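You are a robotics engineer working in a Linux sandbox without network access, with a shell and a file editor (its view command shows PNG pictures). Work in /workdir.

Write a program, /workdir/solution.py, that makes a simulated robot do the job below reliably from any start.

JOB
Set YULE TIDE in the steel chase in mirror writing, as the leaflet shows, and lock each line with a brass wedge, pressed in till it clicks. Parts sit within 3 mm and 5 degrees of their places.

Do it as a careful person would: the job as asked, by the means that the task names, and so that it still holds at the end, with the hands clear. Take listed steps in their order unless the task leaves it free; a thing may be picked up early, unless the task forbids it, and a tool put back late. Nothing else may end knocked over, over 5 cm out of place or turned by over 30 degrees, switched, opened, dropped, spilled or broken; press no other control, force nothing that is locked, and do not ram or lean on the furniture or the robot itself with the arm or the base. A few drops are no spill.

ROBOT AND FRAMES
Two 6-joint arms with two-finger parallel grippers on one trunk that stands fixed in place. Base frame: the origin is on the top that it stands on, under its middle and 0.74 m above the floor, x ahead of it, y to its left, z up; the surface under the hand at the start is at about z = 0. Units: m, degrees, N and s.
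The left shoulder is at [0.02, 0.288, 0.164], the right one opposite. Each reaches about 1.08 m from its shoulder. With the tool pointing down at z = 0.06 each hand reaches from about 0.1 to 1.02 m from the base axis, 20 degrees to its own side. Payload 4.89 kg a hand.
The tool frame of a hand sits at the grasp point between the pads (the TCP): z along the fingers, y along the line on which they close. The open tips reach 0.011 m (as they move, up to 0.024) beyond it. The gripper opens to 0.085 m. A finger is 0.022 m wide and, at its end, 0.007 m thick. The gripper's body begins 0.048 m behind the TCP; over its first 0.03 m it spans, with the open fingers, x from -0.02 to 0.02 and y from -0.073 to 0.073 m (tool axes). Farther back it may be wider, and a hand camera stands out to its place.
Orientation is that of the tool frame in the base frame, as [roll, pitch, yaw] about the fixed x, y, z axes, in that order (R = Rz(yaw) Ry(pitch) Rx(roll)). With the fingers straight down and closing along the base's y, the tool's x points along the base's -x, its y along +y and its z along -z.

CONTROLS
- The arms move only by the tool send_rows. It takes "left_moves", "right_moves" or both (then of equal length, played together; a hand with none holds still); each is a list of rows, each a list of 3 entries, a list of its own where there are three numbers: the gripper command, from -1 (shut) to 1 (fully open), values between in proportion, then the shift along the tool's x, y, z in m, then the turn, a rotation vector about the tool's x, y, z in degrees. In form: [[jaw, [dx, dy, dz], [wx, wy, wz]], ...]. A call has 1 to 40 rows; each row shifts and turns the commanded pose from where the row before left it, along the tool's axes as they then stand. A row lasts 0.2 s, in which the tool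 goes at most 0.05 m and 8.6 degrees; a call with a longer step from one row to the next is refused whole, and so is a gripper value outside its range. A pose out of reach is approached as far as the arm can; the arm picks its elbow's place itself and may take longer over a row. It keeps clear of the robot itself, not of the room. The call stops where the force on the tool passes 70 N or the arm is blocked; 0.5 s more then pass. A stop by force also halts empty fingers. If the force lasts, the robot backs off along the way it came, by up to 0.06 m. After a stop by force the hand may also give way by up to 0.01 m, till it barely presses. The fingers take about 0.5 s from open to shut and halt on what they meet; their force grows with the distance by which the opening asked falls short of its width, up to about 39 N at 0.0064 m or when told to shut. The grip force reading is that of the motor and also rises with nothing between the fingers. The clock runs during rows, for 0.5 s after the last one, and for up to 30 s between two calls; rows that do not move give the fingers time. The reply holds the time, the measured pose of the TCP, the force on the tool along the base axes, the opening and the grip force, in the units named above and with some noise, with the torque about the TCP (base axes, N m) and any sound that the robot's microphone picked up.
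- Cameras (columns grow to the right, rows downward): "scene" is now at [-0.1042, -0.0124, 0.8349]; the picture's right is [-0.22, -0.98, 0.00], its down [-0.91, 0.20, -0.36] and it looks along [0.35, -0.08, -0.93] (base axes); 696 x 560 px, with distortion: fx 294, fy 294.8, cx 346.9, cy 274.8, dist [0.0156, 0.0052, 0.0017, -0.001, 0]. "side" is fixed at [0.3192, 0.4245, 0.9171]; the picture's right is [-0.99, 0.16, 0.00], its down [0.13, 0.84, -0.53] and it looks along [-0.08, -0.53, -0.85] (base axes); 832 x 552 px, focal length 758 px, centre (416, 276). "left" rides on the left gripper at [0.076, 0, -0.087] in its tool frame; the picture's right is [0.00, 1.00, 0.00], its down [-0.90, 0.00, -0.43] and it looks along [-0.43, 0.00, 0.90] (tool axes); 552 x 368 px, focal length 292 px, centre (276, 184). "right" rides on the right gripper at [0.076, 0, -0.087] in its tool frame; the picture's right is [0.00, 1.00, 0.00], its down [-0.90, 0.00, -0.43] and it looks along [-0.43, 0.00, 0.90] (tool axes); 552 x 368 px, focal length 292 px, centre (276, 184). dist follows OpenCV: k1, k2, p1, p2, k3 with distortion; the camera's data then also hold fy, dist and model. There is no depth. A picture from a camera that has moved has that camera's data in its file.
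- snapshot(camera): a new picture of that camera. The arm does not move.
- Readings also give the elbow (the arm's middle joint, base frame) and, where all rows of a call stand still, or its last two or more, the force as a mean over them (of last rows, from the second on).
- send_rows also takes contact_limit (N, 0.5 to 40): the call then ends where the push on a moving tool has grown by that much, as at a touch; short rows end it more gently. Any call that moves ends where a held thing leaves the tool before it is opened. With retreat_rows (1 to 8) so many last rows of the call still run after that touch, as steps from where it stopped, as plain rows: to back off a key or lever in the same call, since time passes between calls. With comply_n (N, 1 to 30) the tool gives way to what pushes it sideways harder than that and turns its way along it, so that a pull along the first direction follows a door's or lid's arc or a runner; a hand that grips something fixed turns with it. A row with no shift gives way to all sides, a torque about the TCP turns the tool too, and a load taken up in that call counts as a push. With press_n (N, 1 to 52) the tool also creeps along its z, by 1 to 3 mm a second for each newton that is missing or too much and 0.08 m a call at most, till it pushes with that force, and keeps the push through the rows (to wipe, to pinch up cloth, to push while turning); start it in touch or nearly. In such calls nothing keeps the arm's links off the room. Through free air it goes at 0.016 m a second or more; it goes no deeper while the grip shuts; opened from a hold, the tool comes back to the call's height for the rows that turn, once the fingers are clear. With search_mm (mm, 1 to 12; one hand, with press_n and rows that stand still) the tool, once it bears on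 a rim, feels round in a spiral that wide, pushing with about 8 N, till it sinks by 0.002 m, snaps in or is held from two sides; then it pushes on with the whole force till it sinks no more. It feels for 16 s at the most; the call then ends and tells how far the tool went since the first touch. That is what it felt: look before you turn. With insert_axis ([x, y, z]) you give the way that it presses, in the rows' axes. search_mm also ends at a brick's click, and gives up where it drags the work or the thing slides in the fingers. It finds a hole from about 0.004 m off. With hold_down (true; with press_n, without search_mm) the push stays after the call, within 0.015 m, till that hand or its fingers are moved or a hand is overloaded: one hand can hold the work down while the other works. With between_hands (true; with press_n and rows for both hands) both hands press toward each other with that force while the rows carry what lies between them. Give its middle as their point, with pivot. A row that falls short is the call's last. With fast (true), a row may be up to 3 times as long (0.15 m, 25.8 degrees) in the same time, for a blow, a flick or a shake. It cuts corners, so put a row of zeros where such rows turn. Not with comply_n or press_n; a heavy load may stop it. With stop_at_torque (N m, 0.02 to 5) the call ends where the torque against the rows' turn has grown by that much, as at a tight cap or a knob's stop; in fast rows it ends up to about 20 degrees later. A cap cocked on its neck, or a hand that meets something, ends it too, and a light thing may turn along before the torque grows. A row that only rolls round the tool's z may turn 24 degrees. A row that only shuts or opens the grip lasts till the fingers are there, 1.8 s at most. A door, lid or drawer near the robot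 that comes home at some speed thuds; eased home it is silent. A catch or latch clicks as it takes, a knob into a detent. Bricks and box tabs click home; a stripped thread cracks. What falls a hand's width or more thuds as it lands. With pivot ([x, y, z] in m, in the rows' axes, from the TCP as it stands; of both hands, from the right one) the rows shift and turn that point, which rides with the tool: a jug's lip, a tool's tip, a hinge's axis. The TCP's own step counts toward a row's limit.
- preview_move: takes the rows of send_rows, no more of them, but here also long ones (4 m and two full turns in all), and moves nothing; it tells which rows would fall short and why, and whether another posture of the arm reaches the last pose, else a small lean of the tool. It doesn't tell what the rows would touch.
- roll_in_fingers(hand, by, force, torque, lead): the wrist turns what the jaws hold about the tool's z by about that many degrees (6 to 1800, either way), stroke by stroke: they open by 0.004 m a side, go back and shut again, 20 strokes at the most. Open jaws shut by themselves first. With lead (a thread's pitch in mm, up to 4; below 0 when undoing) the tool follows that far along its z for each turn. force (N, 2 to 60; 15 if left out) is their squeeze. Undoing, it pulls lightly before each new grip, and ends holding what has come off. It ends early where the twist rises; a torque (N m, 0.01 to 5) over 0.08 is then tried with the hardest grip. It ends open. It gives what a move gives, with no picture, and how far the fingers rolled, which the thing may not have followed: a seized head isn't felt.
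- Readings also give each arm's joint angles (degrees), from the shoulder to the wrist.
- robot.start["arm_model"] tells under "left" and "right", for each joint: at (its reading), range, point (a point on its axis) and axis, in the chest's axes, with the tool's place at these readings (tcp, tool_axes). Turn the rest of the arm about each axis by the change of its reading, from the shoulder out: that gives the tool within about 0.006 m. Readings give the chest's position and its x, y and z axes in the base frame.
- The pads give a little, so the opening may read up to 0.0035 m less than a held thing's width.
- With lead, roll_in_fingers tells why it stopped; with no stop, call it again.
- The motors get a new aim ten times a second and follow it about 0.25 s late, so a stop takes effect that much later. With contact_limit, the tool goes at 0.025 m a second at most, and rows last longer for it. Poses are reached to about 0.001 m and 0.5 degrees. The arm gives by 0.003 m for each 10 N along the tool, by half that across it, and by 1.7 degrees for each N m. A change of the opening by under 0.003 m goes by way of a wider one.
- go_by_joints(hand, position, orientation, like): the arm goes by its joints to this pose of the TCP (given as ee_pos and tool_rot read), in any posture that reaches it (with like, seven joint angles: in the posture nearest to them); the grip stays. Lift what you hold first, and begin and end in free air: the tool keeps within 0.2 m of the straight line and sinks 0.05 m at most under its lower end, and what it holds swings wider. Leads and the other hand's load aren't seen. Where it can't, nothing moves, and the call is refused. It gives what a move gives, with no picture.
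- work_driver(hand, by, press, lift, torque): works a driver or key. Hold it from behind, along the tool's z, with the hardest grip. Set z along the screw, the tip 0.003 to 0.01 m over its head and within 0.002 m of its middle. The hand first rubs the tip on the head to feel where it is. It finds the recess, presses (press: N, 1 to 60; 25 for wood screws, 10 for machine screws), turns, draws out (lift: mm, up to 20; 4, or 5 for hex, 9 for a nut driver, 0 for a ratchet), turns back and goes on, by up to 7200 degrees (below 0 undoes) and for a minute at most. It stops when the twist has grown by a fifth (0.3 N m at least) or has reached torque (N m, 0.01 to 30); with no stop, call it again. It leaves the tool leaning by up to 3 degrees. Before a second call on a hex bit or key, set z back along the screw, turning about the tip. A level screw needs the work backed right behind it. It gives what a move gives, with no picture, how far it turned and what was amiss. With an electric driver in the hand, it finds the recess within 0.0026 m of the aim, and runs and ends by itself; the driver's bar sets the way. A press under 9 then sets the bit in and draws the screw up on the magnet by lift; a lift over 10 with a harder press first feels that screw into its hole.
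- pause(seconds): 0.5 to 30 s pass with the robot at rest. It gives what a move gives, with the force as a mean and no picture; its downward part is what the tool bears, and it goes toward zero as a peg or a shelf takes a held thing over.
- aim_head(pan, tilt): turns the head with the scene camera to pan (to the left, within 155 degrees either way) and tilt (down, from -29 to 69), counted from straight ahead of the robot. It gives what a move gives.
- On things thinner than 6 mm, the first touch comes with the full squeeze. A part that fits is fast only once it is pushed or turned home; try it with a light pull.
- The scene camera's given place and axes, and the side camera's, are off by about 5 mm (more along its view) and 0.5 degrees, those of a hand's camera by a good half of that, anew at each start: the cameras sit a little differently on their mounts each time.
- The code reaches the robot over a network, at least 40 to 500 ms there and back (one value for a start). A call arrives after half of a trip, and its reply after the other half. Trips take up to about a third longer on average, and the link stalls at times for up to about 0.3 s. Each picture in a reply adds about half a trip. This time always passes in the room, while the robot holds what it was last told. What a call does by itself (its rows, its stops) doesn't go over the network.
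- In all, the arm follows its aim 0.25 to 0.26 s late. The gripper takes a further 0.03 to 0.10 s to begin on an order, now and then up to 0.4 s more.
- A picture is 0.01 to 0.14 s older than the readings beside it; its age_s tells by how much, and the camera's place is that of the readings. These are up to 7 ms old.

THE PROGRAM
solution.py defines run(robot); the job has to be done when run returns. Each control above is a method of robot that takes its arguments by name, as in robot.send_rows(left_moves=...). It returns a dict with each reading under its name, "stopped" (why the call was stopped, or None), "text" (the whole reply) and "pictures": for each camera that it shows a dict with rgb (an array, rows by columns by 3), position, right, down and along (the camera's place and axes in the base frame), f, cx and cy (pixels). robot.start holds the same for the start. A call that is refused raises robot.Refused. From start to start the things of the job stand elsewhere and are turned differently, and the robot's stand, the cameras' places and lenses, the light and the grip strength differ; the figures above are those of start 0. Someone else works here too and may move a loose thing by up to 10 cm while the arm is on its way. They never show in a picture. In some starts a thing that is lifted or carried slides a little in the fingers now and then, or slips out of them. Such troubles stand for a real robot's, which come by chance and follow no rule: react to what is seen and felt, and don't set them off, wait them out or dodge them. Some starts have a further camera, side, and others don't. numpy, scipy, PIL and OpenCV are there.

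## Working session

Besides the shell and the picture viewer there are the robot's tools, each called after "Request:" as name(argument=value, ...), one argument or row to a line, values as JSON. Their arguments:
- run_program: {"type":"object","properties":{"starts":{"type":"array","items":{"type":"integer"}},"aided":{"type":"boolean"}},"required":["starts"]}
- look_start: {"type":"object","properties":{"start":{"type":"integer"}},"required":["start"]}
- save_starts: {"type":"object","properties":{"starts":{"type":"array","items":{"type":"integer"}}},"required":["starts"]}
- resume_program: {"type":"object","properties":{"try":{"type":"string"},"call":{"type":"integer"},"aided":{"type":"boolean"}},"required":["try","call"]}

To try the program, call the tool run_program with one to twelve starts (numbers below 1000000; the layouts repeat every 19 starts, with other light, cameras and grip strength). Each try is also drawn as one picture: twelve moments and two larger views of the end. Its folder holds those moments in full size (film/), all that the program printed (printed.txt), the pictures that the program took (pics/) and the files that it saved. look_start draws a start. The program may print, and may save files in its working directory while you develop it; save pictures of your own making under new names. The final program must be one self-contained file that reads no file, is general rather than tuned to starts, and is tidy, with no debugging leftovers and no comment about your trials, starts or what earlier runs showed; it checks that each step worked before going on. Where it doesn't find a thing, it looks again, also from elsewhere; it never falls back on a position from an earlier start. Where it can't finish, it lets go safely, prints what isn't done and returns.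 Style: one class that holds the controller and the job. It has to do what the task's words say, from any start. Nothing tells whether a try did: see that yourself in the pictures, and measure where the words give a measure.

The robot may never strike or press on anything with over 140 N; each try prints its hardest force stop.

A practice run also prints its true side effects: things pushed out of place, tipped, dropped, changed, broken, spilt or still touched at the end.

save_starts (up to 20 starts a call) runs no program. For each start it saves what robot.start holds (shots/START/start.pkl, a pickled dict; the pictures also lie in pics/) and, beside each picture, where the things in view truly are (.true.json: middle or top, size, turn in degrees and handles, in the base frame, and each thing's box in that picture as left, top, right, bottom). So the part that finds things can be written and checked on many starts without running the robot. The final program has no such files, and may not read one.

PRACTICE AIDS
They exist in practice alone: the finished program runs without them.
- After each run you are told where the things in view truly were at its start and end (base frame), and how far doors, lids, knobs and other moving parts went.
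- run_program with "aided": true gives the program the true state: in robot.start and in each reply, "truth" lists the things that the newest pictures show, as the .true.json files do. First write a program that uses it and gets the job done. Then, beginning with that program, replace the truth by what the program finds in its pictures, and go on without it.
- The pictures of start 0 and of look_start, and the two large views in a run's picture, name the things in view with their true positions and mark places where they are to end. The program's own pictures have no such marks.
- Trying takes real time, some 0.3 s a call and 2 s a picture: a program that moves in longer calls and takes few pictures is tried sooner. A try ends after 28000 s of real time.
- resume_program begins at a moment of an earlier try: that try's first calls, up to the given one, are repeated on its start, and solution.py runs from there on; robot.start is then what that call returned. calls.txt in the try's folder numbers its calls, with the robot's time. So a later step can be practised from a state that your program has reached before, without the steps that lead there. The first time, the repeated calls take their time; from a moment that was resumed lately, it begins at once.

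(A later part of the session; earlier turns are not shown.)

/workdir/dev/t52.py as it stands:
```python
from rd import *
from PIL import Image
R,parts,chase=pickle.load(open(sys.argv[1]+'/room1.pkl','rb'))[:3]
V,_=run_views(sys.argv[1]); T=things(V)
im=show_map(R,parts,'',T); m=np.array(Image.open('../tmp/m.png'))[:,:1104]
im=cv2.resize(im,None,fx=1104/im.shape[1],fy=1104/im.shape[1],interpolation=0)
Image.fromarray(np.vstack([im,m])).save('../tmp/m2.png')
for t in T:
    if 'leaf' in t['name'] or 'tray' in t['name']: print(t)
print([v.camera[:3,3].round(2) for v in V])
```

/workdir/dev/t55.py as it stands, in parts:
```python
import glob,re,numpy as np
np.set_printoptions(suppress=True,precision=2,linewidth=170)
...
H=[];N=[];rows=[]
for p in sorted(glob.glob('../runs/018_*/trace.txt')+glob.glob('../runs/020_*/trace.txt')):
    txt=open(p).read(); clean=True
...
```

```bash
cd /workdir/dev; sed -i "s#glob.glob('../runs/018_\*/trace.txt')+glob.glob('../runs/020_\*/trace.txt')#[q for r in sys.argv[1:] for q in glob.glob(f'../runs/{r}_*/trace.txt')]#; s/^import glob,re/import sys,glob,re/" t55.py; python t55.py 021; cut -c1-200 ../runs/021_start127/trace.txt | grep -v "preview" | head -170
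```

```text
held [ 0.14 -0.15  0.  ] [0.67 0.86 0.  ] 80
free [ 0.16 -0.15  0.  ] [0.52 0.82 0.  ] 76
97 first in 65 by press 25 search 7
021_start117 wedge r seen [ 0.4 -0.1] feel [-1.3  0.6  9.8] press [-1.4  0.7  9.7] search [ 1.9 -0.1  0.2] after [-0.1 -0.1] 
021_start120 wedge r seen [ 1.1 -0.7] feel [-0.6  0.3  9.9] press [-0.7  0.3  9.9] search [2.5 0.1 0.1] after None SLID
021_start121 E l seen [ 0.7 -0.4] feel [-7.5  1.   9.3] press [-7.4  0.4  9. ] search [-7.3  0.2  0.1] after [-0.3 -1.1] 
021_start121 E l seen [ 1.3 -0.2] feel [-8.1  0.7  9.5] press [-7.9  0.5  9. ] search [-7.1 -0.4  0.4] after [-0.  -0.8] 
021_start124 E l seen [ 0. -1.] feel [-7.6  0.6  9.3] press [-7.6  0.3  8.8] search [-7.6 -0.2 -0.1] after [ 0.3 -0.8] 
021_start124 wedge l seen [-0.1 -0.8] feel [-1.9 -0.1  9.8] press [-1.8  0.   9.7] search [ 1.2 -0.6  0.2] after None 
021_start124 E l seen [-0.4 -0.8] feel [-8.1  1.2 10.1] press [-7.8  1.   9.8] search [-6.8 -0.3  0.1] after [ 0.2 -0.4] 
021_start125 L l seen [ 0.2 -0.9] feel [-8.7  1.3  9.9] press [-8.6  1.4  9.8] search [-7.8 -0.8 -0.3] after [ 0. -1.] 
021_start125 E l seen [ 0.4 -0.5] feel [-8.4  1.4  9.7] press [-7.9  1.   9.3] search [-9.3  0.2  0. ] after [ 0.3 -1.3] 
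021_start126 E l seen [ 0.2 -0.3] feel [-8.4  1.1  9.5] press [-8.3  1.3  9.3] search [-9.7 -0.2 -0.2] after [-0.4  0.5] 
[143] SURVEY 1 cpu 32 chase [ 0.3204 -0.0941] -89.97 V(450,-323 t0 q0.88) U(464,-272 t0 q0.85) F(370,-244 t0 q0.88) P(280,55 t0 q0.82) E(445,-184 t0 q0.78) D(179,-6 t0 q0.71) L(429,-104 t0 q0.84) E(45
[153]     look from [0.17 0.22 0.15] -> [0.21 0.26 0.19]
[153]   identify 2 Y t0 q0.85 sure [0.276 0.237 0.012] {} | true Y t0 err [-0.2 -0.1 -0.5] dyaw -0.5
[153]   way Y left c10.3 shift lean20 ax0 sp14
[158]     pick_up Y q0.83 d [-0.2 -0.   0. ] [0.  0.  0.6] 
[170] LAID Y [0.288 0.156 0.02 ] t0 lean20
[179]   identify 2 Y t0 q0.90 sure [0.288 0.156 0.02 ] {} | true Y t0 err [ 1.2 -0.3 -0.5] dyaw -0.1
[179]   way Y right c1.7 SET lean0 ax1 sp14
[186]     pick_up Y q0.91 d [1.2 0.4 0. ] [0.  0.  0.5] 
[192] SETBACK the fingers missed the Y
[205]   identify 2 D t180 q0.26 unsure [0.263 0.172 0.02 ] {} | true P t0 err [-17.2 117.2  -0.5] dyaw -83.7
[241]     look from [0.42 0.47 0.37] -> None
[306] SURVEY 2 cpu 26 chase [ 0.3204 -0.0941] -89.97 V(450,-324 t0 q0.85) U(463,-273 t0 q0.81) P(280,55 t0 q0.81) Y(353,88 t0 q0.82) E(456,-9 t0 q0.79) F(370,-244 t0 q0.82) E(445,-184 t0 q0.76) D(179,
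[314]   identify 2 Y t0 q0.98 sure [0.353 0.09  0.02 ] {} | true Y t0 err [ 0.3  1.6 -0.5] dyaw -0.3
[314]   way Y right c0.7 SET lean0 ax1 sp14
[319]     pick_up Y q0.94 d [ 0.3 -0.1  0. ] [0.  0.  0.2] 
[326] INSERT Y right clock 514
[328] stopped: stopped in row 19 (right hand): the held thing left the tool; the commanded pose is now the measured one
[328] SETBACK the Y slipped out of the fingers
[433] SURVEY 3 cpu 26 chase [ 0.3204 -0.0941] -89.97 V(450,-324 t0 q0.89) U(463,-272 t0 q0.82) E(445,-184 t0 q0.81) D(179,-7 t0 q0.74) F(370,-244 t0 q0.83) Y(357,-25 t0 q0.85) E(456,-10 t0 q0.79) P(28
[441]   identify 2 Y t0 q0.87 sure [ 0.357 -0.026  0.034] {} | true Y t0 err [ 0.2  0.4 -0.5] dyaw 0.2
[441]   way Y right c0.7 SET lean0 ax1 sp14
[448]     pick_up Y q0.89 d [ 0.5 -1.2  0. ] [0.  0.  0.4] 
[455] INSERT Y right clock 714
[459]     follow_chase chase q0.95 d [-1.   0.1  0. ] [ 0.  0. -0.] 
[467]      feel False [-7.9  0.   0.3] [ 0.1 -0.  -0.1] [-0.2, 0.0, -0.2] 
[469]      feel False [0.4 0.1 2. ] [-0.3  0.1 -0. ] [-0.8, 0.8, 0.4] 
[476]     follow_chase chase q1.04 d [-0.1  0.1  0. ] [0.  0.  0.1] 
[485]   identify 2 U t0 q0.92 sure [ 0.464 -0.272  0.02 ] {} | true U t0 err [ 0.6  1.6 -0.5] dyaw 0.4
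[485]   way U right c0.3 SET lean0 ax1 sp14
[490]     pick_up U q0.93 d [-0.3 -0.2  0. ] [ 0.  0. -0.] 
[497] INSERT U right clock 771
[501]     follow_chase chase q0.95 d [-0.1 -0.3  0. ] [ 0.  0. -0.] 
[510]      feel False [-8.9  0.7  9.7] [ 0.  -0.1  0.1] [0.5, 0.2, 0.5] 
[511]      press True [-8.3  0.   5.4] [ 0.  -0.1  0.1] [0.0, -0.3, -0.1] 
[513]      feel False [-8.4 -0.1 -0.1] [ 0.  -0.1  0.1] [-1.1, 0.7, 0.4] 
[515]      feel False [ 2.2 -0.1  1.8] [ 0.1  0.2 -0.1] [-1.2, -0.2, 0.3] 
[522]     follow_chase chase q1.06 d [-0.6  0.5  0. ] [0.  0.  0.2] 
[533]   identify 2 L t0 q0.87 sure [ 0.43  -0.104  0.02 ] {} | true L t0 err [ 0.9  1.2 -0.5] dyaw 0.4
[533]   way L left c0.7 SET lean0 ax1 sp14
[538]     pick_up L q0.87 d [-1.  -0.6  0. ] [ 0.   0.  -0.3] 
[545] INSERT L left clock 845
[549]     follow_chase chase q1.00 d [0.7 0.5 0. ] [ 0.  0. -0.] 
[558]      feel False [-9.6  0.2 -0.1] [-0.2  0.1 -0.1] [-0.4, 0.6, 0.2] 
[560]      feel False [2.1 0.2 2.7] [-0.2  0.2 -0. ] [-0.7, 1.3, 0.2] 
[567]     follow_chase chase q0.92 d [1.1 0.6 0. ] [ 0.   0.  -0.1] 
[578]   identify 2 E t0 q0.89 sure [ 0.445 -0.183  0.02 ] {} | true E t0 err [ 0.4  1.5 -0.5] dyaw -0.3
[578]   way E right c0.3 SET lean0 ax1 sp14
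[583]     pick_up E q0.90 d [ 0.  -0.3  0. ] [0.  0.  0.4] 
[590] INSERT E right clock 910
[592] stopped: stopped in row 11 (right hand): the held thing left the tool; the commanded pose is now the measured one
[592] SETBACK the E slipped out of the fingers
[669]     look from [0.67 0.41 0.37] -> [0.63 0.37 0.41]
[669]     look from [0.47 0.48 0.37] -> None
[693] SURVEY 4 cpu 19 chase [ 0.3205 -0.0941] -89.97 V(450,-324 t0 q0.87) E(420,-152 t0 q0.83) D(179,-6 t0 q0.74) F(370,-244 t0 q0.84) P(280,55 t0 q0.77) E(456,-9 t0 q0.76) T(208,-224 t29 q0.72) wedge
[703]   identify 2 E t0 q0.87 sure [ 0.42  -0.152  0.02 ] {} | true E t0 err [-0.   1.2 -0.5] dyaw -0.6
[703]   way E right c0.2 SET lean0 ax1 sp14
[708]     pick_up E q0.88 d [-0.3 -0.2  0. ] [0.  0.  0.5] 
[715] INSERT E right clock 1100
[719]     follow_chase chase q0.86 d [ 0.3 -0.3  0. ] [0.  0.  0.2] 
[728]      feel False [-6.9 -0.2 -0.2] [-0.  -0.2 -0.1] [-1.0, -0.8, 0.3] 
[730]      feel False [ 2.  -0.7  2.5] [ 0.1 -0.1 -0.1] [1.0, 1.4, -0.3] 
[737]     follow_chase chase q1.09 d [-0.5  0.9  0. ] [0.  0.  0.1] 
[747]   identify 2 wedge t90 q0.93 sure [ 0.195 -0.159  0.008] {} | true wedge t90 err [0.3 1.6 0. ] dyaw 3.3
[751]   identify 3 wedge t90 q0.93 sure [ 0.195 -0.16   0.008] {} | true wedge t90 err [0.4 1.3 0. ] dyaw 3.3
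[755]   identify 4 wedge t86 q0.91 sure [ 0.195 -0.16   0.007] {} | true wedge t90 err [ 0.1  1.2 -1.3] dyaw 1.1
[759]   identify 5 wedge t92 q0.94 sure [ 0.196 -0.16   0.007] {} | true wedge t90 err [ 0.6  1.3 -0.9] dyaw -5.8
[759]   way wedge left^ c18.7 shift lean32 ax1 sp14
[775]     pick_up wedge q0.82 d [ 0.   1.2 -0.7] [ 0.1 -0.   0. ] 
[789] LAID wedge [0.27  0.138 0.018] t0 lean60
[804]   identify 2 wedge t0 q0.86 sure [0.271 0.139 0.018] {} | true wedge t0 err [-0.  -0.1 -0.5] dyaw 0.4
[804]   way wedge right c1.5 SET lean0 ax1 sp14
[814]     pick_up wedge q0.36 d [-0.9 -1.   0. ] [0.  0.  0.1] 
[821] INSERT wedge right clock 1275
[825]     follow_chase chase q1.00 d [0.1 0.9 0. ] [0.  0.  0.1] 
[834]      feel False [ 0.5 -0.2  3.5] [0.1 0.  0.2] [1.5, -0.1, -0.8] 
[844] text: heard: snap
[845]      press True [-6.7 -0.1 33.3]  [-2.5, -2.3, 14.6] 
[856]   identify 2 T t28 q0.90 sure [ 0.207 -0.224  0.017] {} | true T t28 err [ 0.3  1.7 -1.5] dyaw -0.0
[860]   identify 3 T t28 q0.86 sure [ 0.207 -0.224  0.017] {} | true T t28 err [ 0.3  1.9 -1.3] dyaw -0.1
[860]   way T left^ c5.3 SET lean28 ax1 sp14
[876]     pick_up T q0.82 d [-0.7  1.1 -0.3] [ 0.1  0.  -0.3] 
[883] INSERT T left clock 1366
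[887]     follow_chase chase q0.86 d [0.5 0.6 0. ] [0.  0.  0.1] 
[896]      feel False [-7.8  0.4 -0.8] [ 0.  -0.1  0.2] [0.5, -0.8, 1.4] 
[898]      feel False [0.8 0.5 2.5] [ 0.  -0.1  0.1] [0.5, 1.5, -0.5] 
[911]     follow_chase chase q1.09 d [-0.7  0.1  0. ] [0.  0.  0.2] 
[922]   identify 2 I t0 q0.68 sure [0.484 0.109 0.02 ] {} | true I t0 err [ 0.9  1.4 -0.5] dyaw 1.2
[922]   way I left c3.8 SET lean0 ax1 sp14
[927]     pick_up I q0.83 d [-0.7 -0.3  0. ] [ 0.   0.  -1.6] 
[934] INSERT I left clock 1442
[938]     follow_chase chase q1.08 d [ 0.8 -0.1  0. ] [ 0.  0. -0.] 
[947]      feel False [-7.9  0.  -0.1] [ 0.   0.1 -0. ] [-0.5, 0.0, 1.1] 
[949]      feel True [2.3 0.2 2.2] [-0.1  0.2 -0. ] [-2.4, 2.3, 0.5] 
[958]     follow_chase chase q1.00 d [-0.8 -0.3  0. ] [0.  0.  0.2] 
[967]   identify 2 D t0 q0.82 sure [ 0.179 -0.005  0.012] {} | true D t0 err [ 0.5  1.7 -0.5] dyaw -0.4
[967]   way D right c0.3 SET lean0 ax1 sp14
[972]     pick_up D q0.78 d [ 0.2 -0.2  0. ] [0. 0. 0.] 
[979] INSERT D right clock 1514
[983]     follow_chase chase q1.14 d [-0.6  0.2  0. ] [0. 0. 0.] 
[992]      feel False [-8.6 -0.1 -0.1] [ 0.1 -0.2  0.2] [-0.5, 0.1, 0.2] 
[994]      feel False [-5.4 -0.4  2.3] [ 0.1 -0.2  0.2] [-0.8, 0.6, 0.5] 
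[995]      feel False [-1.3 -0.1  1.6] [ 0.1 -0.2  0.2] [-0.7, 0.4, -0.3] 
[1002]     follow_chase chase q1.05 d [-0.3  0.4  0. ] [0.  0.  0.1] 
[1002]     is_seated D q0.83 d [-3.4  0.5  0. ] [0.  0.  0.4] 
[1006]     follow_chase chase q1.03 d [-0.4  0.6  0. ] [0. 0. 0.] 
[1006]     is_seated D q0.89 d [-3.6  0.5  0. ] [0.  0.  0.4] 
[1010]     follow_chase chase q1.00 d [-0.3  0.5  0. ] [0.  0.  0.1] 
[1010]     is_seated D q0.92 d [-3.7  0.4  0. ] [0.  0.  0.4] 
[1014]     follow_chase chase q0.94 d [-0.3 -0.3  0. ] [0.  0.  0.2] 
[1014] SETBACK the D is not in its place
[1023]   identify 2 D t0 q0.86 sure [ 0.287 -0.09   0.024] {} | true D t0 err [ 0.8  1.  -0.5] dyaw 0.2
[1023]   way D right c2.5 SET lean0 ax1 sp14
[1028]     pick_up D q0.85 d [0.1 0.  0. ] [0.  0.  0.2] 
[1035] INSERT D right clock 1586
[1039]     follow_chase chase q0.94 d [-1.1  0.7  0. ] [0. 0. 0.] 
[1047]      feel False [-8.2  0.2  0. ] [ 0.  -0.   0.1] [0.8, -0.4, 1.2] 
[1049]      feel False [0.9 0.  3.4] [0.1 0.3 0.1] [0.2, 0.9, 0.1] 
[1056]     follow_chase chase q1.04 d [-0.3  0.5  0. ] [0.  0.  0.1] 
[1065]   identify 2 E t0 q0.89 sure [ 0.457 -0.009  0.02 ] {} | true E t0 err [ 0.7  1.4 -0.5] dyaw -0.1
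[1065]   way E right c0.3 SET lean0 ax1 sp14
[1070]     pick_up E q0.91 d [ 0.5 -0.1  0. ] [ 0.   0.  -0.2] 
[1077] INSERT E right clock 1640
[1081]     follow_chase chase q0.99 d [0.3 0.7 0. ] [0.  0.  0.2] 
[1090]      feel False [-8.5  0.5  8.8] [ 0.3 -0.2 -0.2] [-0.7, 0.3, 0.3] 
[1091]      press True [-7.9 -0.2  0.7] [ 0.3 -0.2 -0.2] [0.0, -0.3, 0.1] 
[1094]      feel False [-7.2 -0.4  3.8] [ 0.  -0.1  0.3] [2.9, -1.1, -0.6] 
[1095]      feel False [2.  0.1 4. ] [-0.2  0.1  0.3] [-1.2, 2.2, -0.3] 
[1102]     follow_chase chase q1.13 d [-0.5  0.5  0. ] [0.  0.  0.1] 
[1111]   identify 2 wedge t0 q0.80 sure [ 0.283 -0.221  0.018] {} | true wedge t0 err [ 1.1  1.5 -0.5] dyaw 0.6
[1111]   way wedge right c0.2 SET lean0 ax1 sp14
[1116]     pick_up wedge q0.50 d [-1.8  0.   0. ] [ 0.  0. -0.] 
[1123] INSERT wedge right clock 1700
[1127]     SLID wedge [ 1.8 -0.2  0.3] tilt 0 vs 0 yaw -90.0
[1127]     follow_chase chase q1.00 d [0.3 0.6 0. ] [0.  0.  0.3] 
[1136] text: heard: snap
[1136]      feel False [-0.2 -0.6 -0.1] [0.2 0.1 0.2] [0.9, -0.3, -2.7] 
[1147]      press True [-6.2 -1.  33.2]  [-2.4, -1.9, 13.3] 
[1154]     follow_chase chase q1.19 d [-0.5  0.2  0. ] [0.  0.  0.1] 
```

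```bash
cd /workdir/dev; python t52.py ../runs/021_start117 2>&1 | cut -c1-300; grep -n "way E\|SETBACK\|LAID\|look from" ../runs/021_start117/trace.txt | cut -c1-200; grep -h "look from.*None" ../runs/021_*/trace.txt | awk '{$1="";print}' | sort | uniq -c | sort -rn | head -20
```

```text
{'name': 'white shirt tray', 'centre': [0.455, 0.425, 0.025], 'size': [0.2, 0.25, 0.05], 'yaw': -90.0, 'tilt': 0, 'foot_top_z': [0.0, 0.05]}
{'name': 'grey shirt tray', 'centre': [0.455, -0.415, 0.025], 'size': [0.2, 0.25, 0.05], 'yaw': -90.0, 'tilt': 0, 'foot_top_z': [0.0, 0.05]}
{'name': 'type leaflet', 'centre': [0.625, 0.005, 0.133], 'size': [0.42, 0.193, 0.265], 'yaw': -90.0, 'tilt': 0, 'foot_top_z': [0.0, 0.265]}
[array([ 0.28, -0.12,  0.41]), array([0.28, 0.12, 0.41]), array([0.57, 0.14, 0.41]), array([0.52, 0.43, 0.41]), array([ 0.56, -0.13,  0.41]), array([ 0.52, -0.41,  0.41]), array([ 0.66, -0.1 ,  0.39]), array([ 0.3 , -0.35,  0.37]), array([ 0.46, -0.11,  0.33]), array([ 0.42, -0.25,  0.29]), array([ 
1:[40]     look from [ 0.65 -0.46  0.37] -> None
2:[40]     look from [ 0.45 -0.53  0.37] -> None
3:[71]     look from [0.65 0.48 0.37] -> None
4:[71]     look from [0.45 0.55 0.37] -> None
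11:[159] SETBACK the Y slipped out of the fingers
13:[203]     look from [ 0.62 -0.44  0.37] -> None
14:[203]     look from [ 0.42 -0.51  0.37] -> None
15:[234]     look from [0.62 0.5  0.37] -> None
16:[234]     look from [0.42 0.57 0.37] -> None
24:[300] LAID U [0.324 0.228 0.024] t90 lean50
32:[444] LAID Y [0.324 0.228 0.02 ] t0 lean60
58:[581]   way E left c1.5 SET lean0 ax1 sp14
103:[835]   way E left c10.5 shift lean10 ax0 sp14
105:[856] LAID E [0.468 0.21  0.02 ] t0 lean10
107:[865]   way E left c0.3 SET lean0 ax1 sp14
      3  look from [ 0.65 -0.46 0.37] -> None
      3  look from [ 0.45 -0.53 0.37] -> None
      2  look from [0.47 0.48 0.37] -> None
      2  look from [0.42 0.47 0.37] -> None
      1  look from [0.65 0.48 0.37] -> None
      1  look from [0.62 0.5 0.37] -> None
      1  look from [0.45 0.55 0.37] -> None
      1  look from [0.45 0.54 0.37] -> None
      1  look from [0.42 0.57 0.37] -> None
      1  look from [ 0.65 -0.47 0.37] -> None
      1  look from [ 0.62 -0.44 0.37] -> None
      1  look from [ 0.45 -0.54 0.37] -> None
      1  look from [ 0.45 -0.49 0.37] -> None
      1  look from [ 0.45 -0.48 0.37] -> None
      1  look from [ 0.42 -0.51 0.37] -> None
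```

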